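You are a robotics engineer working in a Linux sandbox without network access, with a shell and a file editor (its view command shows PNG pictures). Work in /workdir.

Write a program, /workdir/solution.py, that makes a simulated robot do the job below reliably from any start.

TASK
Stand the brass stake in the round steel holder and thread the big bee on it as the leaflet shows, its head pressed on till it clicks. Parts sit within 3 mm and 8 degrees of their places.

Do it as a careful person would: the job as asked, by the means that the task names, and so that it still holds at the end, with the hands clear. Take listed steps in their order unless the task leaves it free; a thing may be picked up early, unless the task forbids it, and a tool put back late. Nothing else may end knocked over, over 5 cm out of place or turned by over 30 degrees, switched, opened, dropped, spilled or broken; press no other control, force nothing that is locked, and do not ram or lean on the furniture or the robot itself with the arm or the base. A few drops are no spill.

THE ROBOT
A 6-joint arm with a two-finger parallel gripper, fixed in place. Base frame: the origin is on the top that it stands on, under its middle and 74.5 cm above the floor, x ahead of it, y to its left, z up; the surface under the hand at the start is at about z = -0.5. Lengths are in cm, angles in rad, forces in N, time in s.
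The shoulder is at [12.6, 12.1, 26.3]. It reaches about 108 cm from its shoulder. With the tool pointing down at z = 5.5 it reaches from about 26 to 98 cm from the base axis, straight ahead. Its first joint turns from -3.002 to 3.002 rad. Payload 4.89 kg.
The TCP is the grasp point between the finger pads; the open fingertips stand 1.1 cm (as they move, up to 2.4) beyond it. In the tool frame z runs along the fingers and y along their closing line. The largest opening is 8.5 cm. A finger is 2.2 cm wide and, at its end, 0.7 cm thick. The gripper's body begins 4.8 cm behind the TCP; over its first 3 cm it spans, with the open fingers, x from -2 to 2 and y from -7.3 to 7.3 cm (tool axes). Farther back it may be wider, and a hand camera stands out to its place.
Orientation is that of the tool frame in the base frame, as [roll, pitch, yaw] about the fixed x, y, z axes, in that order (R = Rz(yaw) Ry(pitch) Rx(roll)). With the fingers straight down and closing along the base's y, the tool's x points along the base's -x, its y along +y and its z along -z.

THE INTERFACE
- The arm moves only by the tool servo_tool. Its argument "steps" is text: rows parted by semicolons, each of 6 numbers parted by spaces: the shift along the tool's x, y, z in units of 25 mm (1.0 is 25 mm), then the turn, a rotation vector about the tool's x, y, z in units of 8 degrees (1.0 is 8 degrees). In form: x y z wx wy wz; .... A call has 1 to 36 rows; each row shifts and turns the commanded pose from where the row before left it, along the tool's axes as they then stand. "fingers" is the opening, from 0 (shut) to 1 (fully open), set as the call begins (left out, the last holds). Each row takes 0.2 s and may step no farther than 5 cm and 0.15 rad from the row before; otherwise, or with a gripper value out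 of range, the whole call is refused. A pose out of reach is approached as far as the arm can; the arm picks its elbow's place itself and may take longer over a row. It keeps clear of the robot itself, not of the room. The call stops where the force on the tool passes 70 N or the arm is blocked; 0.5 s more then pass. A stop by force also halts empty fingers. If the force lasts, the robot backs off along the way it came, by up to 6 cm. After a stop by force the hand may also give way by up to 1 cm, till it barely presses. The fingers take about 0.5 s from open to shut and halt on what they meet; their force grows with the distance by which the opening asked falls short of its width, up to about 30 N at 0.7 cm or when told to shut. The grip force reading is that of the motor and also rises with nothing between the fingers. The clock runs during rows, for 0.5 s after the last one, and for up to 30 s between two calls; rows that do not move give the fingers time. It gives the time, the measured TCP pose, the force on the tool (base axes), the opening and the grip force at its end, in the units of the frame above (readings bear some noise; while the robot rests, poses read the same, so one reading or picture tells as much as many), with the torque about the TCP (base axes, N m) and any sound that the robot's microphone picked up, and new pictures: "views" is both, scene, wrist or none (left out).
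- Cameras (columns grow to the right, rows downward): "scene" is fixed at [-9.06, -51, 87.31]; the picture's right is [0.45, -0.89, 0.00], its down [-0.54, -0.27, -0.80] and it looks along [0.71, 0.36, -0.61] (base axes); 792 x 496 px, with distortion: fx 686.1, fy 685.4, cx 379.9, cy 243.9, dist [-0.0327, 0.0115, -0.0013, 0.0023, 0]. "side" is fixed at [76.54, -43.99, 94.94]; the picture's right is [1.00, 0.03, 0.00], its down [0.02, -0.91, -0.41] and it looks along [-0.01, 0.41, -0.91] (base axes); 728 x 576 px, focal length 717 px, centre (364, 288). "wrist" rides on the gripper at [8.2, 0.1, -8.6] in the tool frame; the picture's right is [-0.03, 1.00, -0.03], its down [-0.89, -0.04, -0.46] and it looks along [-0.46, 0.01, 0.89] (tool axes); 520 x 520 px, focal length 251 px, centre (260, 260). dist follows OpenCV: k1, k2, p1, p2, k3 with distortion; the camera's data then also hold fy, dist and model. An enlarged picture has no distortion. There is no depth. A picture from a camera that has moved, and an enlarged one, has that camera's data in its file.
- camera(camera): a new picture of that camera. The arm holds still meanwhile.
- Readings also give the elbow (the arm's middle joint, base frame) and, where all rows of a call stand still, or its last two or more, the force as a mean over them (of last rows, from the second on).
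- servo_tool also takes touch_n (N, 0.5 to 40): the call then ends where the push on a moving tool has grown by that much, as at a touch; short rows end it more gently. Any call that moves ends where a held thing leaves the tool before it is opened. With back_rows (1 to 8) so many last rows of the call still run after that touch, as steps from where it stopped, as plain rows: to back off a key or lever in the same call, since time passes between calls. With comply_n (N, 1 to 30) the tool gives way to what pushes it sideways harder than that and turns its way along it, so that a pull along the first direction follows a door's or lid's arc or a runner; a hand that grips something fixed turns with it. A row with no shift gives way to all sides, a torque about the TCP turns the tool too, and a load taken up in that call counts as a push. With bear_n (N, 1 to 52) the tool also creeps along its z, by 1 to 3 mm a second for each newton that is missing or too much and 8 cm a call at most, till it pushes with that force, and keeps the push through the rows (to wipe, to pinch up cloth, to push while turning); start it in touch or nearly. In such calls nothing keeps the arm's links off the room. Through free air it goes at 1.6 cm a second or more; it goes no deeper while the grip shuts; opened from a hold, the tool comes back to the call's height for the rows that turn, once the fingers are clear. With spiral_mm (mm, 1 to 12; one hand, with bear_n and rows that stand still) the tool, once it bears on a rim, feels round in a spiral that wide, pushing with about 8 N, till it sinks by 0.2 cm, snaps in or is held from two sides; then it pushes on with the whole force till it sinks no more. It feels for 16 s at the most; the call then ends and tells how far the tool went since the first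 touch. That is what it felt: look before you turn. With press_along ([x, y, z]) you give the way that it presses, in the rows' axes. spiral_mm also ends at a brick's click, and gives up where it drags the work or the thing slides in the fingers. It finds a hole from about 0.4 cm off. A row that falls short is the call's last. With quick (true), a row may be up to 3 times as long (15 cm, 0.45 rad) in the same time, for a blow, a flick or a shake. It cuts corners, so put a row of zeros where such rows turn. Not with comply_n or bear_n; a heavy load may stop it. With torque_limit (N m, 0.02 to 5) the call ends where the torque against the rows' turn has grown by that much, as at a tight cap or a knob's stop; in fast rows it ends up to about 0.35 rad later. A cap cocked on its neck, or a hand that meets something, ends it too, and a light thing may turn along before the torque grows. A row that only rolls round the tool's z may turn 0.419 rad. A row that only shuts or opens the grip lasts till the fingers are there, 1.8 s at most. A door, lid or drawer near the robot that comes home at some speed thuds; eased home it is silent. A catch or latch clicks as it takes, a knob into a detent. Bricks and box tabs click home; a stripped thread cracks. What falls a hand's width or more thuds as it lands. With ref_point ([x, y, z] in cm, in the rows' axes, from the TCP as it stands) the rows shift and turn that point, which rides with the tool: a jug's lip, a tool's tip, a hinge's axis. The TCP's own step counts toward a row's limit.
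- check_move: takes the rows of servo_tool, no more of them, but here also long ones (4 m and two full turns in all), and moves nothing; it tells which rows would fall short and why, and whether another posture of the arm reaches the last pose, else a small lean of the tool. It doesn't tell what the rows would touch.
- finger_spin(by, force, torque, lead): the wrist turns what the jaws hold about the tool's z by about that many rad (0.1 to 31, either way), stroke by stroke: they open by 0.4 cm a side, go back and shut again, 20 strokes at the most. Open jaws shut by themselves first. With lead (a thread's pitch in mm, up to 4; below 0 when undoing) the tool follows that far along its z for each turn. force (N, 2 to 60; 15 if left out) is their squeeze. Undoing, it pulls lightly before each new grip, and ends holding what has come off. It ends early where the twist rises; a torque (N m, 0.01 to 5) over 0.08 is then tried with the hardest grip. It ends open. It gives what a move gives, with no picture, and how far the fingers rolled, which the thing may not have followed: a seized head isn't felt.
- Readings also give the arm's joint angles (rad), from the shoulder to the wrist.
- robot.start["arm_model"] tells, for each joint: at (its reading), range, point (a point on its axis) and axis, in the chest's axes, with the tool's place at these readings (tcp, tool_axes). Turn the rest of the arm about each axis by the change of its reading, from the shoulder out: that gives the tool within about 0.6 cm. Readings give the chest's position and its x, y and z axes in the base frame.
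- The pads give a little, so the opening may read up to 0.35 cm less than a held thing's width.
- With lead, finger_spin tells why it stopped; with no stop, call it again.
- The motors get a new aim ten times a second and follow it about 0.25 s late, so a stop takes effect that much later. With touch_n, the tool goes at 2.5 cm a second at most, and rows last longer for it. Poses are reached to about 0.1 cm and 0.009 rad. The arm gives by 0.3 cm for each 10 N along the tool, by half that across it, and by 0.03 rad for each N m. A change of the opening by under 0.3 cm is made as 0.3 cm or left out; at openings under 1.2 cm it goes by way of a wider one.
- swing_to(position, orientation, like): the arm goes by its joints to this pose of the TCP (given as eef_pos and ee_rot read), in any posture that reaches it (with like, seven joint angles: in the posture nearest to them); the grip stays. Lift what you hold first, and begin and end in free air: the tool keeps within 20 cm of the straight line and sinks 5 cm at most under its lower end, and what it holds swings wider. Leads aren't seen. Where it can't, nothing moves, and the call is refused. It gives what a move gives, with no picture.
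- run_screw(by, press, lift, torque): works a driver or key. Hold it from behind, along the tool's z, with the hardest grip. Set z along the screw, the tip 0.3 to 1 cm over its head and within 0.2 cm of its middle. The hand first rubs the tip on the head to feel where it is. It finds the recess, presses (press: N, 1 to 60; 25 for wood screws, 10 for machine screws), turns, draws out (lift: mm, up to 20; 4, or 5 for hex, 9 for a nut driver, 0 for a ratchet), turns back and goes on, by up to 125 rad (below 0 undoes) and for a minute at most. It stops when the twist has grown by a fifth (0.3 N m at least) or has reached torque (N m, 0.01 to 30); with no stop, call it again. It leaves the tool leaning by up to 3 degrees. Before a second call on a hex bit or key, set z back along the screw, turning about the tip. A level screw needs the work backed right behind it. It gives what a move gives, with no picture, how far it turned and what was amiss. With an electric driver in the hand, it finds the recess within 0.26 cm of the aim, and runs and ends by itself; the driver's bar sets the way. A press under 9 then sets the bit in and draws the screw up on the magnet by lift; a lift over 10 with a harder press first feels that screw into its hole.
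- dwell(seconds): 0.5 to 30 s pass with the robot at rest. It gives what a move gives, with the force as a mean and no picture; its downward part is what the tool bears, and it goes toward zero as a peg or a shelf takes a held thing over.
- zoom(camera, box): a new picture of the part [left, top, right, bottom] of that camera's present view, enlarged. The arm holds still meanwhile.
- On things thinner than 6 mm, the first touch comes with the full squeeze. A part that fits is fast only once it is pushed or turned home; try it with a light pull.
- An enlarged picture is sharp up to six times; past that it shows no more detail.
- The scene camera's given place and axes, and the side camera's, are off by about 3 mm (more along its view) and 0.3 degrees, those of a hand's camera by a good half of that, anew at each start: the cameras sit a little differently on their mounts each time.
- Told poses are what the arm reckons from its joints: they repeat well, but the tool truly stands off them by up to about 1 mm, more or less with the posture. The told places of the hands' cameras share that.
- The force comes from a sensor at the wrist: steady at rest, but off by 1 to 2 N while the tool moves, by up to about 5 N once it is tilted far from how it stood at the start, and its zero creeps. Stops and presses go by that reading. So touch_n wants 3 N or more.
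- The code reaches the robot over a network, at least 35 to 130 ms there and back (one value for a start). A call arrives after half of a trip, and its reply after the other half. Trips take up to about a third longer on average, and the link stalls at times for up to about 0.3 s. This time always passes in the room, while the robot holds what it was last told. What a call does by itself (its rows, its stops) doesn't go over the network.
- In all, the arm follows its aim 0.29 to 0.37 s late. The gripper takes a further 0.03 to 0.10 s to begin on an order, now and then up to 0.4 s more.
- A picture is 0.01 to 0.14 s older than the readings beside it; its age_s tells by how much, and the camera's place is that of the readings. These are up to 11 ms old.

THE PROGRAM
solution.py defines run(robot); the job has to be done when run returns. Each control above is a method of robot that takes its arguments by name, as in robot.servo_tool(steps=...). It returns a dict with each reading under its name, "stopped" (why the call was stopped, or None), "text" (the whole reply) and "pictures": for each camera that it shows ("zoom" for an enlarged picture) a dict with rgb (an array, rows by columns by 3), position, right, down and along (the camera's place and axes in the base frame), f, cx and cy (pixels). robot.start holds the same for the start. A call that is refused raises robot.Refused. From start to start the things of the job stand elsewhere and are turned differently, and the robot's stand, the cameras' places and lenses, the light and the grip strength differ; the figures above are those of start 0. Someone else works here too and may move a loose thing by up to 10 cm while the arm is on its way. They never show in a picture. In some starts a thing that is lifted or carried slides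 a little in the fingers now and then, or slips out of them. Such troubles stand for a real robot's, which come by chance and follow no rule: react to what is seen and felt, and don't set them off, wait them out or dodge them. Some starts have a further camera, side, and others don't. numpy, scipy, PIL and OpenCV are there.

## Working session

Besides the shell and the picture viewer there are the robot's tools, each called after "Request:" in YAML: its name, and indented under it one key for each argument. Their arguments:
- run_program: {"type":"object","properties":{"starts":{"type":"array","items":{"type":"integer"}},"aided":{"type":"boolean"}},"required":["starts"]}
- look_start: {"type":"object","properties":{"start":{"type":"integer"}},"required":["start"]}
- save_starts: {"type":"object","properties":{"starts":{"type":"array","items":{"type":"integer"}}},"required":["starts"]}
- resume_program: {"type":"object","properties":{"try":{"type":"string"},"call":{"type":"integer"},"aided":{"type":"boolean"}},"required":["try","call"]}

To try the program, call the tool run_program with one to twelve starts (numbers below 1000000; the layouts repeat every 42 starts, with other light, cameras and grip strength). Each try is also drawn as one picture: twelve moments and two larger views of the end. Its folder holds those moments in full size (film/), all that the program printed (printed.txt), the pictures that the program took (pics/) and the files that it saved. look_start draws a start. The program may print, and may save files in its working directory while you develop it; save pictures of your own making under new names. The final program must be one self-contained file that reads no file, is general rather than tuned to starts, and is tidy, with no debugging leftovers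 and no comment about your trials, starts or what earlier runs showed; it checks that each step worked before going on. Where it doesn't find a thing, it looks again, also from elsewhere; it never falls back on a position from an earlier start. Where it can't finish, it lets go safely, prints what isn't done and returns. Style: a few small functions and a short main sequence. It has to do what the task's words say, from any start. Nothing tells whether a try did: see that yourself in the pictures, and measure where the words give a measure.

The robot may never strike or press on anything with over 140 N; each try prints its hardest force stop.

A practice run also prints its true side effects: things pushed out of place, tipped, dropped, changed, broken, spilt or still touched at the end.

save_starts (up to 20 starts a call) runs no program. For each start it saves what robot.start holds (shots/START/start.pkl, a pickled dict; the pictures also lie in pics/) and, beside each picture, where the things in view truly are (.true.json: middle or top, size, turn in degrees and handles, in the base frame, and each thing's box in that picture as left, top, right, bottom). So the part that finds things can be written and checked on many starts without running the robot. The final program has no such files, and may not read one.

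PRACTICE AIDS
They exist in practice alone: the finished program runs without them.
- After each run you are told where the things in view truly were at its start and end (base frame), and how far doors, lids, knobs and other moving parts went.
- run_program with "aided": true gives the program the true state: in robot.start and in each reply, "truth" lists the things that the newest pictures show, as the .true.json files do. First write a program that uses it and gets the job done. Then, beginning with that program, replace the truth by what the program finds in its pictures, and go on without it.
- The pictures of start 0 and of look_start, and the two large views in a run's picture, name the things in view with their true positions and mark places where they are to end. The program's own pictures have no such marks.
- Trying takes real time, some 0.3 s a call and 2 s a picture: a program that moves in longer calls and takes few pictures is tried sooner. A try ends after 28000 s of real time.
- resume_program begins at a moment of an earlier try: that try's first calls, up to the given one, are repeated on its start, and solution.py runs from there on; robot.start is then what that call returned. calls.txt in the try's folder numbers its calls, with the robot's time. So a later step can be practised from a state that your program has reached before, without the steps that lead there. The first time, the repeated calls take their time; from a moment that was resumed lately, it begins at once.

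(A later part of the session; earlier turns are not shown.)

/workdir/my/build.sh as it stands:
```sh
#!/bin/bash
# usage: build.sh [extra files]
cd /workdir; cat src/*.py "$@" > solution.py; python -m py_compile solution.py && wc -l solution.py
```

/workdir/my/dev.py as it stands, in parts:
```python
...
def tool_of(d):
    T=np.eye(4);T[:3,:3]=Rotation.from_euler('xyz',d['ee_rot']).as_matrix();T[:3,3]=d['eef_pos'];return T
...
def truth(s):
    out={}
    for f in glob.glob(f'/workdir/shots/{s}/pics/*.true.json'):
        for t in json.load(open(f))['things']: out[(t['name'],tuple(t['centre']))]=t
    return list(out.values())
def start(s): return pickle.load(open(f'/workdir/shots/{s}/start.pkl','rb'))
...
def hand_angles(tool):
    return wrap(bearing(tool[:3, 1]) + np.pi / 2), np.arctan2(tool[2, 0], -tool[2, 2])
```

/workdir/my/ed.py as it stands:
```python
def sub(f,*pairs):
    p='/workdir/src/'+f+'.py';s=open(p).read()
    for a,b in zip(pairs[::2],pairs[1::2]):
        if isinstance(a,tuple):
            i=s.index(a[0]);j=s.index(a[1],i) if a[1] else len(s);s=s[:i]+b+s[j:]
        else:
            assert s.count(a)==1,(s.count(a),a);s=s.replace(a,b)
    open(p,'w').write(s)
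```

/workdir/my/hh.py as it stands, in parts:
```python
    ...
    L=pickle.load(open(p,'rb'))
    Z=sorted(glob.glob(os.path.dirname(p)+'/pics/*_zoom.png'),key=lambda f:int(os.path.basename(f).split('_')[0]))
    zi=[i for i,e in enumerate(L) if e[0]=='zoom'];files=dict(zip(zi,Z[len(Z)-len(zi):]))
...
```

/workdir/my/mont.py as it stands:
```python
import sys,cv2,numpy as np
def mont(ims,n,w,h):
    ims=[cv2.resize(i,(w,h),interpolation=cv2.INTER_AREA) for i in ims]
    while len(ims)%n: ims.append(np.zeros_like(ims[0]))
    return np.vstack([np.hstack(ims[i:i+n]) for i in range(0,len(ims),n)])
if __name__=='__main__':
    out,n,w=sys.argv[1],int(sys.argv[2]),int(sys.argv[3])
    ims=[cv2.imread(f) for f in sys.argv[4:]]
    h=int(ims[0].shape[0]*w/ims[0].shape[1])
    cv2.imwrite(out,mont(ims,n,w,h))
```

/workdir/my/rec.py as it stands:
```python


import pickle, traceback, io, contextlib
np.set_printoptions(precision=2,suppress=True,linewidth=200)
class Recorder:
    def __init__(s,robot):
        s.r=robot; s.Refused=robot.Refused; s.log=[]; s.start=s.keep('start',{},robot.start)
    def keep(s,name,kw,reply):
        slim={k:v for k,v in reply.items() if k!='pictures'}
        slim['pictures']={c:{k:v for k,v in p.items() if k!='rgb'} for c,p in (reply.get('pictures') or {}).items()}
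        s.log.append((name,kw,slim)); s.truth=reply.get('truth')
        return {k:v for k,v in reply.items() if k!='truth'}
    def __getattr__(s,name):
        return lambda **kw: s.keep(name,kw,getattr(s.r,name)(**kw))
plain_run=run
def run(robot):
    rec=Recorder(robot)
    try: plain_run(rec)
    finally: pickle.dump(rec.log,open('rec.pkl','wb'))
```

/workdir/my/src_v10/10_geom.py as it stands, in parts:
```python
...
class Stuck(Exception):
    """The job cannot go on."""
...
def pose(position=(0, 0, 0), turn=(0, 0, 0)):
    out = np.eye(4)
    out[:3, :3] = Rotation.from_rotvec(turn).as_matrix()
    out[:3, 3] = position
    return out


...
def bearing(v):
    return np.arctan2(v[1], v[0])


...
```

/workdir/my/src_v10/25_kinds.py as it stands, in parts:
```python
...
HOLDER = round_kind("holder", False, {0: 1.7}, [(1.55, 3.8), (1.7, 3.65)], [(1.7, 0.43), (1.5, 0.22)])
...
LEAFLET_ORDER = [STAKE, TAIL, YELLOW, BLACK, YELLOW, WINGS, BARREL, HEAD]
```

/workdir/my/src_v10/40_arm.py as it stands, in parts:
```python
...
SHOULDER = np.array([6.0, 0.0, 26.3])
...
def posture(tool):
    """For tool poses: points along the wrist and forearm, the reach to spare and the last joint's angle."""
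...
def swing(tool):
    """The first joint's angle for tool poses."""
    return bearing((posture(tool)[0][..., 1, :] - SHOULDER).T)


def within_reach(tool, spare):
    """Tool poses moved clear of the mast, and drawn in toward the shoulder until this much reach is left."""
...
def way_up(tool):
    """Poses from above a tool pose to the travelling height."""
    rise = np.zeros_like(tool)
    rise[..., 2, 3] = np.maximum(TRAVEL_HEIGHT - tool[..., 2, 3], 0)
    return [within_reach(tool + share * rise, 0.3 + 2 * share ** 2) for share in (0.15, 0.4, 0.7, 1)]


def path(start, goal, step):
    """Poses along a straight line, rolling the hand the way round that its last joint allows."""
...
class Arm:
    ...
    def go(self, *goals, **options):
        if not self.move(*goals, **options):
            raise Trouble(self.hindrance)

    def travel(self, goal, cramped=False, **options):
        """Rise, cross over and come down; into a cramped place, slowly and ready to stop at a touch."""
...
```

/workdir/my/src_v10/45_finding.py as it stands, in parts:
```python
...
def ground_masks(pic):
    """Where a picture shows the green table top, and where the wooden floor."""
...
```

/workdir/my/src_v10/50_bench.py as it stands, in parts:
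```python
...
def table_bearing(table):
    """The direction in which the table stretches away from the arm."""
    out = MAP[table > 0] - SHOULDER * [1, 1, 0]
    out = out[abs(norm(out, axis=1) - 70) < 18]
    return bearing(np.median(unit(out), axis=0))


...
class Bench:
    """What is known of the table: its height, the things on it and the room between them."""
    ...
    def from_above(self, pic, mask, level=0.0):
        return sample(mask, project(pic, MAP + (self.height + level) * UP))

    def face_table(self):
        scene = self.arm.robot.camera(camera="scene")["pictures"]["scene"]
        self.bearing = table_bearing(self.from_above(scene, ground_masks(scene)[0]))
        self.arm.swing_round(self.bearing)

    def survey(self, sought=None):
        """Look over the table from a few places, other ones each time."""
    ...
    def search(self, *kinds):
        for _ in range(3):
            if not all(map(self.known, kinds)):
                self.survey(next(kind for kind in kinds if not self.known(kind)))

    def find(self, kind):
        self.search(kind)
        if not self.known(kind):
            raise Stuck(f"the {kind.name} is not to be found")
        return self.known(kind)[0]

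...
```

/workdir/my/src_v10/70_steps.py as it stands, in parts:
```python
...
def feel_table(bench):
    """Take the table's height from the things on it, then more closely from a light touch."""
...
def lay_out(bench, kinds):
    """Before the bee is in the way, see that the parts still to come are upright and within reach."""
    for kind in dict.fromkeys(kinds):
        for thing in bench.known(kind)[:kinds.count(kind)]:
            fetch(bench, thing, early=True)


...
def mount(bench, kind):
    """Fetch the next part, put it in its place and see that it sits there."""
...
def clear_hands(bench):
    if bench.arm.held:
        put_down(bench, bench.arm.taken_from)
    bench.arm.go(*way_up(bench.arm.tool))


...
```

View /workdir/runs/050_start4224/film.png

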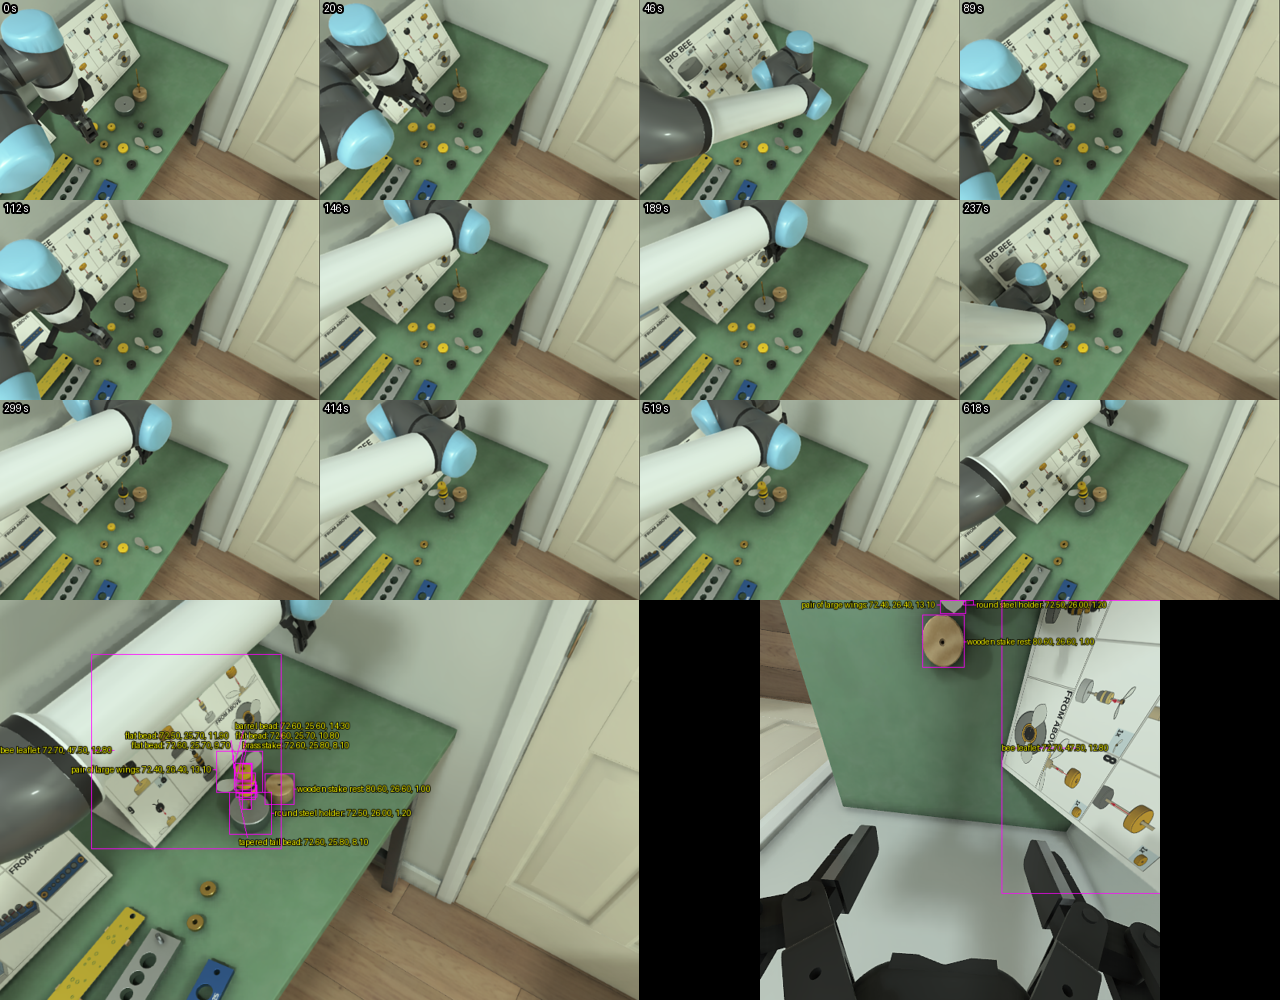

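```bash
cd /workdir/my; cat > zp.py <<'EOF'
"""zp.py RUN calls...: zoom pictures of an unrecorded run by call number"""
import sys,glob,os,cv2,numpy as np
d='/workdir/runs/'+sys.argv[1]
Z=sorted(glob.glob(d+'/pics/*_zoom.png'),key=lambda f:int(os.path.basename(f).split('_')[0]))
zi=[int(l.split()[0]) for l in open(d+'/calls.txt') if 'zoom' in l];F=dict(zip(zi,Z))
if len(sys.argv)==2: print(zi);sys.exit()
ims=[cv2.putText(cv2.resize(cv2.imread(F[int(a)]),(300,300)),a,(5,20),0,.7,(0,0,255),2) for a in sys.argv[2:]]
while len(ims)%5: ims.append(ims[0]*0)
cv2.imwrite('/workdir/my/o.png',np.vstack([np.hstack(ims[i:i+5]) for i in range(0,len(ims),5)]))
EOF
python zp.py 050_start4224
```

```text
[8, 9, 10, 11, 12, 13, 14, 15, 16, 17, 18, 19, 22, 23, 24, 25, 26, 29, 32, 39, 49, 50, 51, 52, 53, 54, 55, 56, 57, 58, 59, 60, 61, 62, 63, 64, 65, 66, 67, 70, 71, 72, 73, 76, 77, 80, 84, 86, 91, 92, 94, 95, 96, 102, 104, 107, 114, 116, 117, 123, 125, 128, 135, 137, 138, 144, 146, 149, 156, 158, 159, 165, 167, 170, 177, 179, 180, 186, 188, 192, 199, 201, 202, 208, 210, 213, 220, 222, 223, 229, 231, 234, 237, 243, 250, 253, 259, 266, 276, 277, 278, 279, 280, 283, 284, 285, 286, 289, 292, 295, 296, 297, 298, 299, 302, 303, 304, 307, 308, 311, 314, 315, 316, 317, 318, 319, 320, 321, 322, 323, 324, 325, 328, 329, 330, 333, 336, 337, 338, 341, 342, 343, 346, 347, 348, 349, 352, 355]
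```

```bash
cd /workdir/my; python zp.py 050_start4224 39 49 70 234 237 243 250 253 259 266
```

```text
(no output)
```

View /workdir/my/o.png

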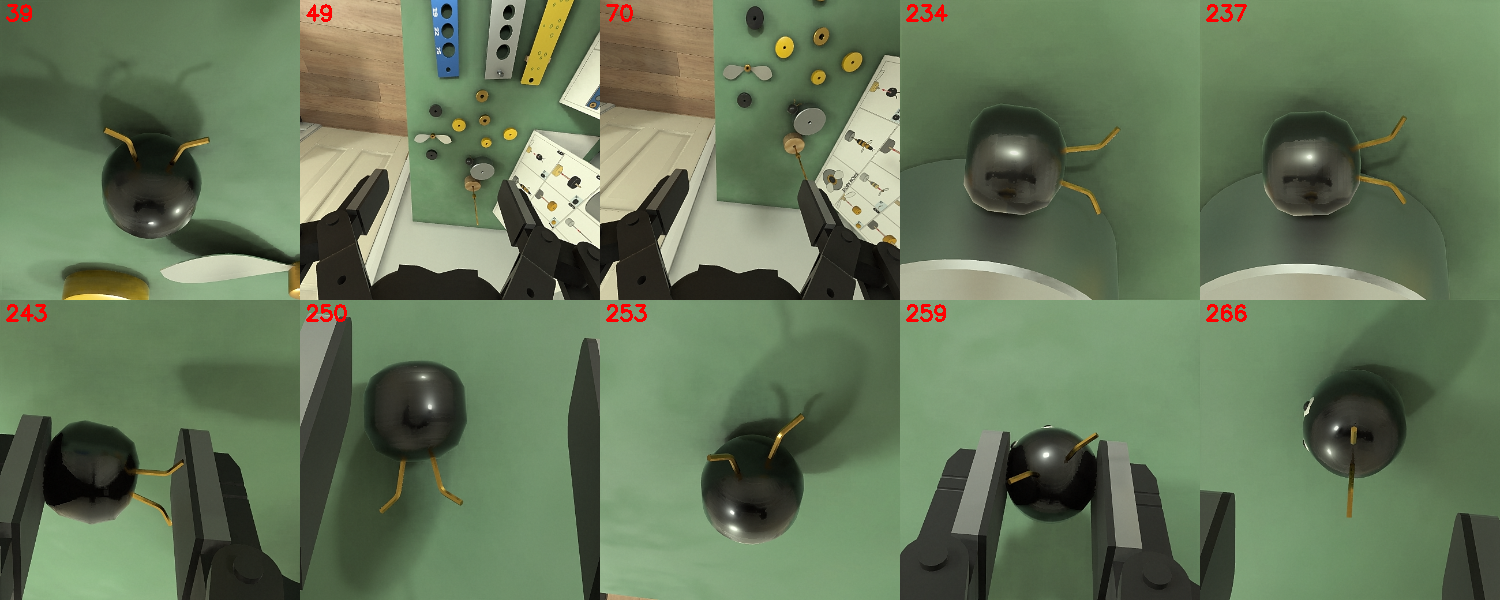

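```bash
cd /workdir/my; cat > st.py <<'EOF'
from dev import *
R=[]
for s in sorted(int(os.path.basename(d)) for d in glob.glob('../shots/*')):
    st=start(s);T=tool_of(st);tr=truth(s);sc=st['pictures']['scene'];b=Bench(None)
    be=np.degrees(table_bearing(b.from_above(sc,ground_masks(sc)[0])))
    P=np.array([t['centre'] for t in tr if any(w in t['name'] for w in('bead','holder','brass stake','wings','head'))])-SHOULDER
    o=T[:3,3]-SHOULDER;a=np.degrees(bearing(P.T));d=norm(P[:,:2],axis=1)
    R.append((s,len(P),norm(o[:2]),np.degrees(bearing(o)),T[2,3],np.degrees(hand_angles(T)[0]),np.degrees(hand_angles(T)[1]),be,a.min()-be,a.max()-be,d.min(),d.max()))
R=np.array(R);print('start n r bearing z az lean table lo hi dmin dmax');print(R.min(0).round(),R.max(0).round(),sep='\n')
print(R[np.argsort(R[:,2])[:8]].round().astype(int))
EOF
python st.py
```

```text
start n r bearing z az lean table lo hi dmin dmax
[   0.    9.   35. -115.   22. -180.   -0.  -90.  -14.    4.   50.   79.]
[999999.      9.     80.    126.     44.    180.      0.     91.     -2.     18.     73.    104.]
[[  4231      9     35    -49     26    180      0    -89    -12     10     57     90]
 [    46      9     38     24     34    180      0      0     -8     10     56     92]
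 [123456      9     39    -13     34   -180      0     -9     -9     16     55     93]
 [ 45678      9     39    -10     30   -180      0     16    -10     12     53     79]
 [    39      9     39    -14     28    180      0     11     -7     13     54     91]
 [678901      9     39    -42     32    180      0    -10     -3     14     57     87]
 [345678      9     39     13     26    180      0     -7    -11     15     55     93]
 [    13      9     39      2     27   -180      0     -5     -8     10     57     87]]
```

```bash
cd /workdir/my; python - <<'EOF'
from ed import sub
sub('40_arm',('    def travel(','    def swing_round'),'''    def travel(self, goal, cramped=False, **options):
        """Rise, cross over and come down; into a cramped place, slowly and ready to stop at a touch."""
        self.go(*way_up(self.tool))
        across, descent = crossing(self.tool, goal), way_up(goal)[-2::-1] + [within_reach(goal, 0.3)]
        if cramped:
            self.go(*across, **options)
            self.go(*descent, touch_n=10)
        else:
            self.go(*across, *descent, **options)

''','''class Arm:''','''def crossing(start, goal):
    """Poses at the travelling height, from above one tool pose to above another."""
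    return list(within_reach(np.array(path(way_up(start)[-1], way_up(goal)[-1], 3.8)), 0.3))


class Arm:''')
sub('60_plan','return way_up(start) + way_up(goal)[::-1]','return way_up(start) + crossing(start, goal) + way_up(goal)[::-1]')
sub('70_steps',('def keep_trying','    with suppress(Trouble, robot.Refused):\n        clear_hands'),'''def get_to_know(bench):
    """Find the table, the things on it and its height."""
    for _ in range(3):
        try:
            bench.face_table()
            bench.survey()
            bench.find(HOLDER)
            return feel_table(bench)
        except (Trouble, bench.arm.robot.Refused) as trouble:
            note_setback(bench, trouble)
    raise Stuck("the table could not be looked over")


def keep_trying(bench, kind, *later):
    """Mount a part; after a mishap, put it back, look over the table again and start anew."""
    bench.mishaps.clear()
    for attempt in range(8):
        try:
            if attempt:
                clear_hands(bench)
                bench.survey(kind)
            if not bench.stake:
                bench.search(kind, *later, HOLDER)
            if attempt or not bench.parts:
                lay_out(bench, later)
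            return mount(bench, kind)
        except (Trouble, bench.arm.robot.Refused) as trouble:
            note_setback(bench, trouble)
    raise Stuck(f"the {kind.name} could not be put in its place")


def run(robot):
    bench, to_do = Bench(Arm(robot)), list(LEAFLET_ORDER)
    try:
        get_to_know(bench)
        while to_do:
            keep_trying(bench, *to_do)
            del to_do[0]
    except Stuck as reason:
        print(f"Not done: {reason}. Not in place: {', '.join(kind.name for kind in to_do)}.")
''','''def get_to_know''','''def note_setback(bench, trouble):
    print(f"Setback: {trouble}.")
    bench.mishaps.append(bench.arm.goal)


def get_to_know''')
EOF
cat > op.py <<'EOF'
"""opening moves on saved starts with an ideal arm: worst swing after the turn, roll, radius"""
from dev import *
class Done(BaseException): pass
class Fake:
    Refused=KeyError
    def __init__(s,st): s.start=st;s.T=tool_of(st);s.P=[]
    def camera(s,camera): return s.start
    def servo_tool(s,steps,**k):
        P=[]
        for r in steps.split(';'):
            r=np.array(r.split(),float);assert norm(r[:3])*2.5<=5 and np.radians(norm(r[3:])*8)<=.15
            s.T=s.T@pose(r[:3]*2.5,np.radians(r[3:]*8));P.append(s.T)
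        s.P.append(np.array(P))
        return dict(s.start,eef_pos=s.T[:3,3],ee_rot=Rotation.from_matrix(s.T[:3,:3]).as_euler('xyz'))
    def zoom(s,**k): raise Done
R=[]
for s in sorted(int(os.path.basename(d)) for d in glob.glob('../shots/*')):
    f=Fake(start(s))
    try: run(f)
    except Done: pass
    A=np.concatenate(f.P[:2]);B=np.concatenate(f.P[3:]);C=np.r_[A,B]
    R.append((s,swing(A[0]),abs(swing(A)).max(),abs(swing(B)).max(),abs(posture(C)[2]).max(),posture(C)[1].min(),norm((C[:,:3,3]-24.2*C[:,:3,2]-SHOULDER)[:,:2],axis=1).min()))
R=np.array(R);print('start swing0 turn after roll spare radius');print(R.min(0),R.max(0),sep='\n');print(R[(R[:,2]>1.86)|(R[:,3]>1.86)|(R[:,5]<1)])
EOF
python op.py
```

```text
start swing0 turn after roll spare radius
[ 0.    -2.175  0.024  0.013  0.278  1.39  34.579]
[999999.         1.953      2.175      1.862      2.176     36.109     48.384]
[[     2.        -1.881      1.881      1.848      1.882     23.086     48.384]
 [    21.        -1.991      1.991      1.651      1.99      28.012     48.384]
 [    25.        -1.899      1.899      1.793      1.899     36.109     45.893]
 [    31.        -1.973      1.973      1.773      1.973     23.52      48.384]
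 [    34.        -2.175      2.175      1.651      2.176      1.39      48.384]
 [    35.        -1.999      1.999      1.744      2.001     25.304     48.384]
 [    36.        -1.93       1.93       1.731      1.931     36.109     44.871]
 [    38.         1.953      1.953      1.311      1.952     30.257     48.384]
 [  4231.        -1.248      1.951      1.862      1.247     36.109     34.579]
 [ 50001.        -2.095      2.095      1.619      2.094      7.538     48.384]
 [999999.        -1.876      1.876      1.731      1.872     33.94      48.384]]
```

```bash
cd /workdir; my/build.sh my/rec.py; cp -r src my/src_v11
```

```text
1392 solution.py
```

Request:
run_program:
  starts: [4231,7013,12345,23456,34567,45678,56789,67890,78901,89012,123456,999999]
  aided: true

```text
start 4231: the program ran to its end; ended at 25 s after 17 calls; force stops 0; side effects: none; picture: runs/053_start4231/film.png
truly, at the start (base frame, cm): round steel holder middle [13.9, -70.3, 1.4], turned -70.0 degrees; brass stake middle [1.6, -73.6, 8.2], turned -76.0 degrees; tapered tail bead middle [20.3, -76.3, 0.7], turned -70.0 degrees; flat bead middle [-5.0, -56.4, 0.2], turned 88.0 degrees; flat bead middle [12.8, -58.3, 0.2], turned -80.0 degrees; flat bead middle [-1.4, -65.4, 0.2], turned 24.0 degrees; pair of large wings middle [13.7, -89.8, 0.3], turned 110.0 degrees; barrel bead middle [18.1, -64.3, 0.5], turned 35.0 degrees; bee head middle [9.4, -77.3, 0.9], turned -17.0 degrees; cutter leaflet middle [31.3, -28.1, 12.9], turned -86.0 degrees; round punch middle [14.2, -19.9, 2.7], turned -86.0 degrees; round punch middle [9.6, -20.3, 2.7], turned -86.0 degrees; can strip middle [13.9, -37.6, 0.9], turned -68.0 degrees; strip rest middle [13.9,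 -37.6, 0.3], turned -68.0 degrees; round punch middle [5.0, -20.7, 2.7], turned -86.0 degrees; punch stand middle [2.7, -20.8, 0.5], turned -86.0 degrees
truly, at the end (base frame, cm): round steel holder middle [13.9, -70.3, 1.4], turned -70.0 degrees; brass stake middle [1.6, -73.6, 8.2], turned -76.0 degrees; tapered tail bead middle [20.3, -76.3, 0.7], turned -70.0 degrees; flat bead middle [-5.0, -56.4, 0.2], turned 88.0 degrees; flat bead middle [12.8, -58.3, 0.2], turned -80.0 degrees; flat bead middle [-1.4, -65.4, 0.2], turned 24.0 degrees; pair of large wings middle [13.7, -89.8, 0.3], turned 110.0 degrees; barrel bead middle [18.1, -64.3, 0.5], turned 35.0 degrees; bee head middle [9.4, -77.3, 0.9], turned -17.0 degrees; can strip middle [13.9, -37.6, 0.9], turned -68.0 degrees; cutter die middle [3.1, -38.7, 2.2], turned -75.0 degrees; strip rest middle [13.9, -37.6, 0.3], turned -68.0 degrees; cutter leaflet middle [31.3, -28.1, 12.9], turned -86.0 degrees; round punch middle [9.6, -20.3, 2.7], turned -86.0 degrees; round punch middle [5.0, -20.7, 2.7], turned -86.0 degrees; round punch middle [14.2, -19.9, 2.7], turned -86.0 degrees
Setback: the arm cannot get there.
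Setback: the arm cannot get there.
Setback: the arm cannot get there.
Not done: the table could not be looked over. Not in place: stake, tail bead, yellow flat bead, black flat bead, yellow flat bead, pair of wings, barrel bead, head.

start 7013: the program ran to its end; ended at 510 s after 295 calls; force stops 0; side effects: none; picture: runs/053_start7013/film.png
truly, at the start (base frame, cm): round steel holder middle [100.5, -16.7, 1.0], turned -147.0 degrees; brass stake middle [88.3, -11.4, 7.9], turned -2.0 degrees; tapered tail bead middle [90.7, -5.7, 0.3], turned 1.0 degrees; flat bead middle [79.7, -3.3, -0.1], turned 60.0 degrees; flat bead middle [61.7, -22.5, -0.1], turned 124.0 degrees; flat bead middle [69.1, -16.5, -0.1], turned -170.0 degrees; pair of large wings middle [66.5, -5.4, 0.0], turned -66.0 degrees; barrel bead middle [78.1, -14.0, 0.1], turned -35.0 degrees; bee head middle [75.2, -24.6, 0.5], turned 170.0 degrees; thumb nut middle [59.4, -16.8, 0.0], turned 85.0 degrees; guide plate middle [40.6, -14.0, 0.0], turned -14.0 degrees; cutter die middle [42.2, -5.6, 1.8], turned -13.0 degrees; thumb nut middle [57.7, 0.4, 0.0], turned 54.0 degrees; can strip middle [41.7, 3.1, 0.6], turned -16.0 degrees; strip rest middle [41.7, 3.1, -0.1], turned -16.0 degrees; round punch middle [22.3, -14.4, 2.3], turned -11.0 degrees
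truly, at the end (base frame, cm): round steel holder middle [100.5, -16.7, 1.0], turned -147.0 degrees; brass stake middle [100.5, -16.5, 7.9], turned -3.0 degrees; tapered tail bead middle [100.6, -16.4, 7.9], turned 153.0 degrees; flat bead middle [100.6, -16.4, 9.4], turned -76.0 degrees; flat bead middle [100.5, -16.3, 10.5], turned 63.0 degrees; flat bead middle [100.5, -16.3, 11.6], turned 70.0 degrees; pair of large wings middle [101.0, -17.0, 12.8], turned -150.0 degrees; barrel bead middle [100.6, -16.2, 14.1], turned -165.0 degrees; bee head middle [100.5, -16.2, 16.6], turned -150.0 degrees; wooden stake rest middle [88.0, -11.6, 0.8], turned 33.0 degrees; bee leaflet middle [87.6, 12.0, 12.6], turned -14.0 degrees
Setback: the head slipped out of the fingers.
Setback: the black flat bead is no longer where it was seen.

start 12345: the program ran to its end; ended at 416 s after 249 calls; force stops 0; side effects: none; picture: runs/053_start12345/film.png
truly, at the start (base frame, cm): round steel holder middle [66.8, 17.8, 0.9], turned 61.0 degrees; brass stake middle [88.0, 23.8, 7.8], turned 41.0 degrees; tapered tail bead middle [68.6, 28.5, 0.2], turned 76.0 degrees; flat bead middle [79.1, 23.6, -0.3], turned -45.0 degrees; flat bead middle [73.0, 5.6, -0.3], turned 63.0 degrees; flat bead middle [96.0, 16.1, -0.3], turned 115.0 degrees; pair of large wings middle [81.0, 15.1, -0.2], turned -11.0 degrees; barrel bead middle [59.4, 3.9, 0.0], turned 129.0 degrees; bee head middle [89.1, 8.3, 0.4], turned 38.0 degrees; guide plate middle [40.1, -1.0, -0.1], turned 15.0 degrees; thumb nut middle [53.5, 7.0, -0.1], turned 108.0 degrees; thumb nut middle [55.8, 15.6, -0.1], turned 116.0 degrees
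truly, at the end (base frame, cm): round steel holder middle [66.8, 17.8, 0.9], turned 61.0 degrees; brass stake middle [66.9, 18.0, 7.8], turned 30.0 degrees; tapered tail bead middle [66.9, 17.9, 7.8], turned 57.0 degrees; flat bead middle [67.0, 18.0, 9.3], turned -56.0 degrees; flat bead middle [67.0, 18.0, 10.4], turned 72.0 degrees; flat bead middle [67.0, 18.0, 11.5], turned -147.0 degrees; pair of large wings middle [67.1, 18.9, 12.6], turned 0.0 degrees; barrel bead middle [67.1, 18.1, 13.9], turned 139.0 degrees; bee head middle [67.2, 18.2, 16.4], turned 1.0 degrees; thumb nut middle [55.8, 15.6, -0.1], turned 116.0 degrees; thumb nut middle [53.5, 7.0, -0.1], turned 108.0 degrees; wooden stake rest middle [88.2, 23.8, 0.7], turned 7.0 degrees; bee leaflet middle [78.6, 43.2, 12.4], turned 4.0 degrees; cutter die middle [40.9, 15.7, 1.7], turned 5.0 degrees; guide plate middle [40.1, -1.0, -0.1], turned 15.0 degrees

start 23456: the program ran to its end; ended at 458 s after 270 calls; force stops 0; side effects: none; picture: runs/053_start23456/film.png
truly, at the start (base frame, cm): round steel holder middle [85.4, -14.0, 1.6], turned -55.0 degrees; brass stake middle [79.2, -0.2, 8.5], turned -75.0 degrees; tapered tail bead middle [69.9, 0.0, 0.9], turned -145.0 degrees; flat bead middle [98.1, -18.3, 0.4], turned 35.0 degrees; flat bead middle [87.8, 2.8, 0.4], turned -116.0 degrees; flat bead middle [62.5, 5.1, 0.4], turned -160.0 degrees; pair of large wings middle [72.2, -15.7, 0.5], turned -167.0 degrees; barrel bead middle [95.3, -4.2, 0.7], turned 13.0 degrees; bee head middle [84.8, -3.8, 1.1], turned 77.0 degrees; guide plate middle [38.7, -14.2, 0.6], turned -23.0 degrees; thumb nut middle [51.4, -8.6, 0.6], turned 112.0 degrees; round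 punch middle [22.2, -8.6, 2.9], turned -14.0 degrees; cutter die middle [42.9, -0.7, 2.4], turned 0.0 degrees; round punch middle [23.3, -4.2, 2.9], turned -14.0 degrees; round punch middle [24.4, 0.3, 2.9], turned -14.0 degrees; thumb nut middle [59.4, -1.7, 0.6], turned 95.0 degrees
truly, at the end (base frame, cm): round steel holder middle [85.4, -14.0, 1.6], turned -55.0 degrees; brass stake middle [85.5, -14.2, 8.5], turned -86.0 degrees; tapered tail bead middle [85.5, -14.2, 8.5], turned -158.0 degrees; flat bead middle [85.5, -14.3, 10.0], turned 165.0 degrees; flat bead middle [85.5, -14.4, 11.1], turned -127.0 degrees; flat bead middle [85.5, -14.4, 12.2], turned -171.0 degrees; pair of large wings middle [85.2, -15.2, 13.3], turned 159.0 degrees; barrel bead middle [85.5, -14.5, 14.6], turned 2.0 degrees; bee head middle [85.6, -14.5, 17.1], turned 159.0 degrees; wooden stake rest middle [79.1, -0.1, 1.4], turned -22.0 degrees; bee leaflet middle [84.5, 18.2, 13.1], turned -11.0 degrees; thumb nut middle [59.4, -1.7, 0.6], turned 95.0 degrees

start 34567: the program ran to its end; ended at 411 s after 258 calls; force stops 0; side effects: none; picture: runs/053_start34567/film.png
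truly, at the start (base frame, cm): round steel holder middle [74.0, -5.9, 1.1], turned 64.0 degrees; brass stake middle [80.8, -14.4, 8.0], turned 6.0 degrees; tapered tail bead middle [97.7, -13.7, 0.4], turned 137.0 degrees; flat bead middle [88.1, -23.5, -0.1], turned 120.0 degrees; flat bead middle [61.2, 3.4, -0.1], turned -90.0 degrees; flat bead middle [60.3, -4.7, -0.1], turned 84.0 degrees; pair of large wings middle [57.0, -16.5, 0.0], turned -19.0 degrees; barrel bead middle [90.5, -5.6, 0.2], turned -137.0 degrees; bee head middle [68.8, -22.0, 0.6], turned -13.0 degrees; guide plate middle [36.4, -15.3, 0.1], turned -19.0 degrees; thumb nut middle [55.3, -10.4, 0.1], turned 44.0 degrees; cutter die middle [35.6, -4.5, 1.9], turned -30.0 degrees; thumb nut middle [54.0, -3.1, 0.1], turned 61.0 degrees; can strip middle [43.2, 7.3, 0.6], turned -1.0 degrees; round punch middle [17.9, -2.6, 2.4], turned -9.0 degrees; strip rest middle [43.2, 7.3, 0.0], turned -1.0 degrees
truly, at the end (base frame, cm): round steel holder middle [74.0, -5.9, 1.1], turned 64.0 degrees; brass stake middle [74.2, -5.8, 8.0], turned 4.0 degrees; tapered tail bead middle [74.2, -5.9, 8.0], turned -99.0 degrees; flat bead middle [74.4, -5.8, 11.7], turned 120.0 degrees; flat bead middle [74.3, -5.8, 10.6], turned -100.0 degrees; flat bead middle [74.3, -5.8, 9.5], turned 95.0 degrees; pair of large wings middle [74.7, -5.0, 12.8], turned -22.0 degrees; barrel bead middle [74.5, -5.8, 14.1], turned -137.0 degrees; bee head middle [74.5, -5.7, 16.6], turned -21.0 degrees; wooden stake rest middle [80.9, -14.1, 0.9], turned -39.0 degrees; bee leaflet middle [83.6, 13.6, 12.6], turned -13.0 degrees; thumb nut middle [55.3, -10.4, 0.1], turned 44.0 degrees; thumb nut middle [54.0,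 -3.1, 0.1], turned 61.0 degrees

start 45678: the program ran to its end; ended at 396 s after 246 calls; force stops 0; side effects: none; picture: runs/053_start45678/film.png
truly, at the start (base frame, cm): round steel holder middle [72.5, 26.0, 1.1], turned -60.0 degrees; brass stake middle [80.5, 26.7, 8.0], turned 22.0 degrees; tapered tail bead middle [59.0, 6.0, 0.4], turned -143.0 degrees; flat bead middle [58.3, 27.5, -0.1], turned -75.0 degrees; flat bead middle [74.2, 9.3, -0.1], turned 90.0 degrees; flat bead middle [61.1, 13.2, -0.1], turned -71.0 degrees; pair of large wings middle [67.9, 7.8, 0.0], turned -70.0 degrees; barrel bead middle [63.3, 22.7, 0.2], turned 49.0 degrees; bee head middle [72.0, 15.7, 0.6], turned 110.0 degrees; guide plate middle [40.6, 1.9, 0.1], turned 24.0 degrees; round punch middle [23.7, -3.0, 2.4], turned 14.0 degrees; cutter die middle [37.0, 12.0, 1.9], turned 23.0 degrees; round punch middle [22.6, 1.5, 2.4], turned 14.0 degrees; thumb nut middle [51.7, 15.1, 0.1], turned 148.0 degrees; round punch middle [21.6, 6.0, 2.4], turned 14.0 degrees; round punch middle [20.5, 10.4, 2.4], turned 14.0 degrees
truly, at the end (base frame, cm): round steel holder middle [72.5, 26.0, 1.1], turned -60.0 degrees; brass stake middle [72.8, 26.0, 7.9], turned 21.0 degrees; tapered tail bead middle [72.8, 26.1, 7.9], turned -122.0 degrees; flat bead middle [72.9, 26.0, 9.5], turned -72.0 degrees; flat bead middle [72.9, 26.1, 10.6], turned 101.0 degrees; flat bead middle [72.9, 26.0, 11.7], turned -62.0 degrees; pair of large wings middle [72.8, 26.8, 12.8], turned 10.0 degrees; barrel bead middle [73.0, 26.0, 14.1], turned 149.0 degrees; bee head middle [73.1, 26.0, 16.6], turned 10.0 degrees; wooden stake rest middle [80.6, 26.6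, 0.9], turned 22.0 degrees; bee leaflet middle [72.7, 47.5, 12.6], turned 15.0 degrees; thumb nut middle [57.0, 18.7, 0.1], turned 67.0 degrees; thumb nut middle [51.7, 15.1, 0.1], turned 148.0 degrees

start 56789: the program ran to its end; ended at 518 s after 319 calls; force stops 0; side effects: none; picture: runs/053_start56789/film.png
truly, at the start (base frame, cm): round steel holder middle [88.9, 12.3, 0.9], turned -91.0 degrees; brass stake middle [101.6, 3.8, 7.8], turned 4.0 degrees; tapered tail bead middle [78.0, 9.5, 0.2], turned 78.0 degrees; flat bead middle [94.7, -10.4, -0.2], turned 35.0 degrees; flat bead middle [80.7, -7.5, -0.2], turned -64.0 degrees; flat bead middle [108.8, 2.4, -0.2], turned 160.0 degrees; pair of large wings middle [87.4, 2.3, -0.1], turned -12.0 degrees; barrel bead middle [87.4, -9.9, 0.0], turned -6.0 degrees; bee head middle [107.5, 13.9, 0.4], turned 46.0 degrees; round punch middle [37.1, -5.6, 2.2], turned -5.0 degrees; round punch middle [37.5, -1.0, 2.2], turned -5.0 degrees; guide plate middle [59.3, -6.8, -0.1], turned -4.0 degrees
truly, at the end (base frame, cm): round steel holder middle [88.9, 12.3, 0.9], turned -91.0 degrees; brass stake middle [89.0, 12.1, 7.8], turned 14.0 degrees; tapered tail bead middle [89.0, 12.1, 7.8], turned 77.0 degrees; flat bead middle [89.0, 12.0, 11.5], turned 55.0 degrees; flat bead middle [89.0, 12.0, 10.4], turned -44.0 degrees; flat bead middle [88.9, 12.0, 9.3], turned 161.0 degrees; pair of large wings middle [88.9, 12.7, 12.7], turned 0.0 degrees; barrel bead middle [88.9, 11.9, 14.0], turned 13.0 degrees; bee head middle [89.0, 11.8, 16.5], turned 1.0 degrees; bee leaflet middle [102.7, 28.9, 12.5], turned -5.0 degrees; wooden stake rest middle [101.6, 4.0, 0.7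], turned -43.0 degrees; thumb nut middle [71.5, 9.6, -0.1], turned 68.0 degrees; thumb nut middle [73.0, 2.0, -0.1], turned 58.0 degrees

start 67890: the program ran to its end; ended at 585 s after 337 calls; force stops 0; side effects: none; picture: runs/053_start67890/film.png
truly, at the start (base frame, cm): round steel holder middle [65.7, -14.8, 1.3], turned 68.0 degrees; brass stake middle [87.3, -2.9, 8.2], turned -33.0 degrees; tapered tail bead middle [91.4, -10.5, 0.6], turned -138.0 degrees; flat bead middle [86.5, -26.2, 0.1], turned -8.0 degrees; flat bead middle [98.6, -1.1, 0.1], turned 176.0 degrees; flat bead middle [71.1, 0.6, 0.1], turned -9.0 degrees; pair of large wings middle [81.7, -11.0, 0.2], turned -167.0 degrees; barrel bead middle [65.3, 4.5, 0.4], turned -32.0 degrees; bee head middle [60.3, 7.4, 0.7], turned -80.0 degrees; cutter leaflet middle [42.1, 26.8, 12.8], turned -13.0 degrees; can strip middle [44.6, 9.4, 0.8], turned -1.0 degrees; strip rest middle [44.6, 9.4, 0.2], turned -1.0 degrees; thumb nut middle [62.4, -3.4, 0.3], turned 72.0 degrees; bee leaflet middle [90.1, 15.8, 12.8], turned -13.0 degrees; thumb nut middle [61.3, -8.6, 0.3], turned 51.0 degrees; cutter die middle [42.8, -2.9, 2.1], turned -9.0 degrees
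truly, at the end (base frame, cm): round steel holder middle [65.7, -14.8, 1.3], turned 68.0 degrees; brass stake middle [65.5, -14.9, 8.2], turned -52.0 degrees; tapered tail bead middle [65.5, -14.9, 8.1], turned -153.0 degrees; flat bead middle [65.3, -14.9, 11.9], turned -8.0 degrees; flat bead middle [65.4, -15.0, 10.8], turned -85.0 degrees; flat bead middle [65.5, -14.9, 9.7], turned -28.0 degrees; pair of large wings middle [65.0, -15.6, 13.0], turned 150.0 degrees; barrel bead middle [65.3, -15.0, 14.3], turned -52.0 degrees; bee head middle [65.2, -15.0, 16.8], turned 151.0 degrees; thumb nut middle [61.3, -8.6, 0.3], turned 51.0 degrees; thumb nut middle [62.4, -3.4, 0.3], turned 72.0 degrees; guide plate middle [42.3, -11.6, 0.3], turned -14.0 degrees; cutter die middle [42.8, -2.9, 2.1], turned -9.0 degrees; wooden stake rest middle [87.3, -3.2, 1.1], turned -24.0 degrees
Setback: the head is no longer where it was seen.
Setback: the head is no longer where it was seen.

start 78901: the program ran to its end; ended at 504 s after 291 calls; force stops 0; side effects: none; picture: runs/053_start78901/film.png
truly, at the start (base frame, cm): round steel holder middle [3.7, -88.7, 1.3], turned 72.0 degrees; brass stake middle [19.4, -91.7, 8.2], turned -112.0 degrees; tapered tail bead middle [29.2, -64.6, 0.6], turned -171.0 degrees; flat bead middle [13.3, -89.7, 0.2], turned -6.0 degrees; flat bead middle [16.3, -75.4, 0.2], turned -180.0 degrees; flat bead middle [9.0, -97.4, 0.2], turned 52.0 degrees; pair of large wings middle [4.4, -80.5, 0.3], turned 19.0 degrees; barrel bead middle [12.2, -69.8, 0.4], turned -150.0 degrees; bee head middle [13.9, -81.0, 0.8], turned 167.0 degrees; cutter leaflet middle [35.8, -37.5, 12.9], turned -86.0 degrees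; can strip middle [20.5, -45.3, 0.9], turned -78.0 degrees; strip rest middle [20.5, -45.3, 0.2], turned -78.0 degrees; round punch middle [18.7, -29.3, 2.6], turned -86.0 degrees; round punch middle [14.1, -29.6, 2.6], turned -86.0 degrees; thumb nut middle [19.9, -62.7, 0.3], turned 20.0 degrees; cutter die middle [9.5, -46.5, 2.1], turned -86.0 degrees
truly, at the end (base frame, cm): round steel holder middle [3.7, -88.7, 1.3], turned 72.0 degrees; brass stake middle [3.4, -88.7, 8.2], turned -137.0 degrees; tapered tail bead middle [3.5, -88.7, 8.2], turned 103.0 degrees; flat bead middle [3.3, -88.7, 11.9], turned -9.0 degrees; flat bead middle [3.3, -88.7, 10.8], turned -103.0 degrees; flat bead middle [3.4, -88.7, 9.7], turned 109.0 degrees; pair of large wings middle [3.1, -87.9, 13.1], turned 8.0 degrees; barrel bead middle [3.2, -88.7, 14.4], turned -42.0 degrees; bee head middle [3.2, -88.6, 16.9], turned 11.0 degrees; thumb nut middle [9.3, -61.5, 0.3], turned -41.0 degrees; wooden stake rest middle [19.4, -91.5, 1.1], turned -76.0 degrees; thumb nut middle [19.9, -62.7, 0.3], turned 20.0 degrees; bee leaflet middle [37.4, -88.7, 12.9], turned -87.0 degrees; guide plate middle [-4.4, -47.9, 0.3], turned -90.0 degrees; cutter die middle [9.5, -46.5, 2.1], turned -86.0 degrees

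start 89012: the program ran to its end; ended at 435 s after 250 calls; force stops 0; side effects: none; picture: runs/053_start89012/film.png
truly, at the start (base frame, cm): round steel holder middle [86.3, -10.8, 1.2], turned 156.0 degrees; brass stake middle [94.5, -11.6, 8.1], turned -15.0 degrees; tapered tail bead middle [77.8, -8.0, 0.5], turned -145.0 degrees; flat bead middle [67.8, -23.0, 0.1], turned 26.0 degrees; flat bead middle [79.0, 1.5, 0.1], turned -161.0 degrees; flat bead middle [69.1, -11.7, 0.1], turned -88.0 degrees; pair of large wings middle [94.3, -26.9, 0.2], turned 173.0 degrees; barrel bead middle [97.2, -1.9, 0.3], turned -152.0 degrees; bee head middle [109.6, -7.6, 0.7], turned 173.0 degrees; cutter leaflet middle [46.9, 23.3, 12.8], turned -10.0 degrees; can strip middle [52.1, 5.0, 0.8], turned -19.0 degrees; strip rest middle [52.1, 5.0, 0.1], turned -19.0 degrees; thumb nut middle [64.7, -7.5, 0.2], turned 124.0 degrees; cutter die middle [48.7, -5.8, 2.0], turned -1.0 degrees; thumb nut middle [63.6, -14.9, 0.2], turned 30.0 degrees; round punch middle [34.8, 8.7, 2.5], turned -10.0 degrees
truly, at the end (base frame, cm): round steel holder middle [86.3, -10.8, 1.2], turned 156.0 degrees; brass stake middle [86.2, -11.1, 8.1], turned -26.0 degrees; tapered tail bead middle [86.2, -11.1, 8.1], turned -143.0 degrees; flat bead middle [86.1, -11.2, 9.7], turned 36.0 degrees; flat bead middle [86.1, -11.2, 10.8], turned -169.0 degrees; flat bead middle [86.1, -11.2, 11.8], turned -95.0 degrees; pair of large wings middle [86.4, -10.5, 13.1], turned -20.0 degrees; barrel bead middle [86.1, -11.3, 14.3], turned -62.0 degrees; bee head middle [86.0, -11.4, 16.8], turned -20.0 degrees; wooden stake rest middle [94.4, -11.8, 1.0],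 turned -1.0 degrees; thumb nut middle [63.6, -14.9, 0.2], turned 30.0 degrees; thumb nut middle [64.7, -7.5, 0.2], turned 124.0 degrees; bee leaflet middle [96.3, 14.9, 12.8], turned -8.0 degrees

start 123456: the program ran to its end; ended at 390 s after 234 calls; force stops 0; side effects: none; picture: runs/053_start123456/film.png
truly, at the start (base frame, cm): round steel holder middle [65.7, -14.8, 1.2], turned 68.0 degrees; brass stake middle [87.3, -2.9, 8.1], turned -33.0 degrees; tapered tail bead middle [91.4, -10.5, 0.5], turned -138.0 degrees; flat bead middle [86.5, -26.2, 0.1], turned -8.0 degrees; flat bead middle [98.6, -1.1, 0.1], turned 176.0 degrees; flat bead middle [71.1, 0.6, 0.1], turned -9.0 degrees; pair of large wings middle [81.7, -11.0, 0.1], turned -167.0 degrees; barrel bead middle [65.3, 4.5, 0.3], turned -32.0 degrees; bee head middle [60.3, 7.4, 0.7], turned -80.0 degrees; cutter die middle [42.8, -2.9, 2.0], turned -9.0 degrees; guide plate middle [42.3, -11.6, 0.2], turned -14.0 degrees; round punch middle [25.1, -5.0, 2.5], turned -13.0 degrees; round punch middle [26.1, -0.5, 2.5], turned -13.0 degrees; round punch middle [24.1, -9.5, 2.5], turned -13.0 degrees; can strip middle [44.6, 9.4, 0.7], turned -1.0 degrees; thumb nut middle [61.3, -8.6, 0.2], turned 51.0 degrees
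truly, at the end (base frame, cm): round steel holder middle [65.7, -14.8, 1.2], turned 68.0 degrees; brass stake middle [66.0, -14.7, 8.1], turned -53.0 degrees; tapered tail bead middle [66.0, -14.7, 8.1], turned -154.0 degrees; flat bead middle [66.1, -14.6, 11.8], turned -8.0 degrees; flat bead middle [66.1, -14.6, 10.7], turned -88.0 degrees; flat bead middle [66.0, -14.7, 9.6], turned -29.0 degrees; pair of large wings middle [65.8, -15.3, 13.0], turned 150.0 degrees; barrel bead middle [66.2, -14.6, 14.3], turned -52.0 degrees; bee head middle [66.3, -14.6, 16.7], turned 147.0 degrees; thumb nut middle [61.3, -8.6, 0.2], turned 51.0 degrees; thumb nut middle [62.4, -3.4, 0.2], turned 72.0 degrees; guide plate middle [42.3, -11.6, 0.2], turned -14.0 degrees; cutter die middle [42.8, -2.9, 2.0], turned -9.0 degrees; wooden stake rest middle [87.3, -3.1, 1.0], turned -24.0 degrees; can strip middle [44.6, 9.4, 0.7], turned -1.0 degrees; strip rest middle [44.6, 9.4, 0.1], turned -1.0 degrees

start 999999: the program ran to its end; ended at 750 s after 419 calls; force stops 0; side effects: none; picture: runs/053_start999999/film.png
truly, at the start (base frame, cm): round steel holder middle [24.7, -97.7, 1.3], turned 162.0 degrees; brass stake middle [17.8, -74.8, 8.2], turned -41.0 degrees; tapered tail bead middle [25.6, -67.5, 0.6], turned 156.0 degrees; flat bead middle [16.1, -66.6, 0.2], turned 36.0 degrees; flat bead middle [29.9, -72.3, 0.2], turned 30.0 degrees; flat bead middle [12.4, -57.5, 0.2], turned -100.0 degrees; pair of large wings middle [6.9, -64.5, 0.2], turned 83.0 degrees; barrel bead middle [21.6, -54.3, 0.4], turned -97.0 degrees; bee head middle [29.4, -81.1, 0.8], turned -161.0 degrees; thumb nut middle [6.2, -54.5, 0.3], turned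 15.0 degrees; thumb nut middle [14.8, -51.8, 0.3], turned -26.0 degrees; guide plate middle [-2.9, -40.0, 0.3], turned -75.0 degrees; cutter die middle [9.2, -35.3, 2.1], turned -79.0 degrees; can strip middle [17.8, -35.0, 0.8], turned -75.0 degrees; strip rest middle [17.8, -35.0, 0.2], turned -75.0 degrees; round punch middle [-3.0, -21.1, 2.6], turned -79.0 degrees
truly, at the end (base frame, cm): round steel holder middle [24.7, -97.7, 1.3], turned 162.0 degrees; brass stake middle [24.9, -97.5, 8.2], turned 155.0 degrees; tapered tail bead middle [24.9, -97.5, 8.2], turned 3.0 degrees; flat bead middle [25.0, -97.4, 11.9], turned -115.0 degrees; flat bead middle [25.0, -97.4, 10.8], turned -137.0 degrees; flat bead middle [25.0, -97.5, 9.7], turned 118.0 degrees; pair of large wings middle [25.8, -97.0, 13.1], turned -59.0 degrees; barrel bead middle [25.1, -97.4, 14.4], turned 113.0 degrees; bee head middle [25.1, -97.3, 16.8], turned -60.0 degrees; bee leaflet middle [44.6, -70.0, 12.9], turned -79.0 degrees; wooden stake rest middle [17.9, -75.1, 1.1], turned -56.0 degrees
Setback: the head slipped out of the fingers.
Setback: the stake does not go into its place.
Setback: the stake slipped out of the fingers.
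Setback: the stake slipped out of the fingers.
```

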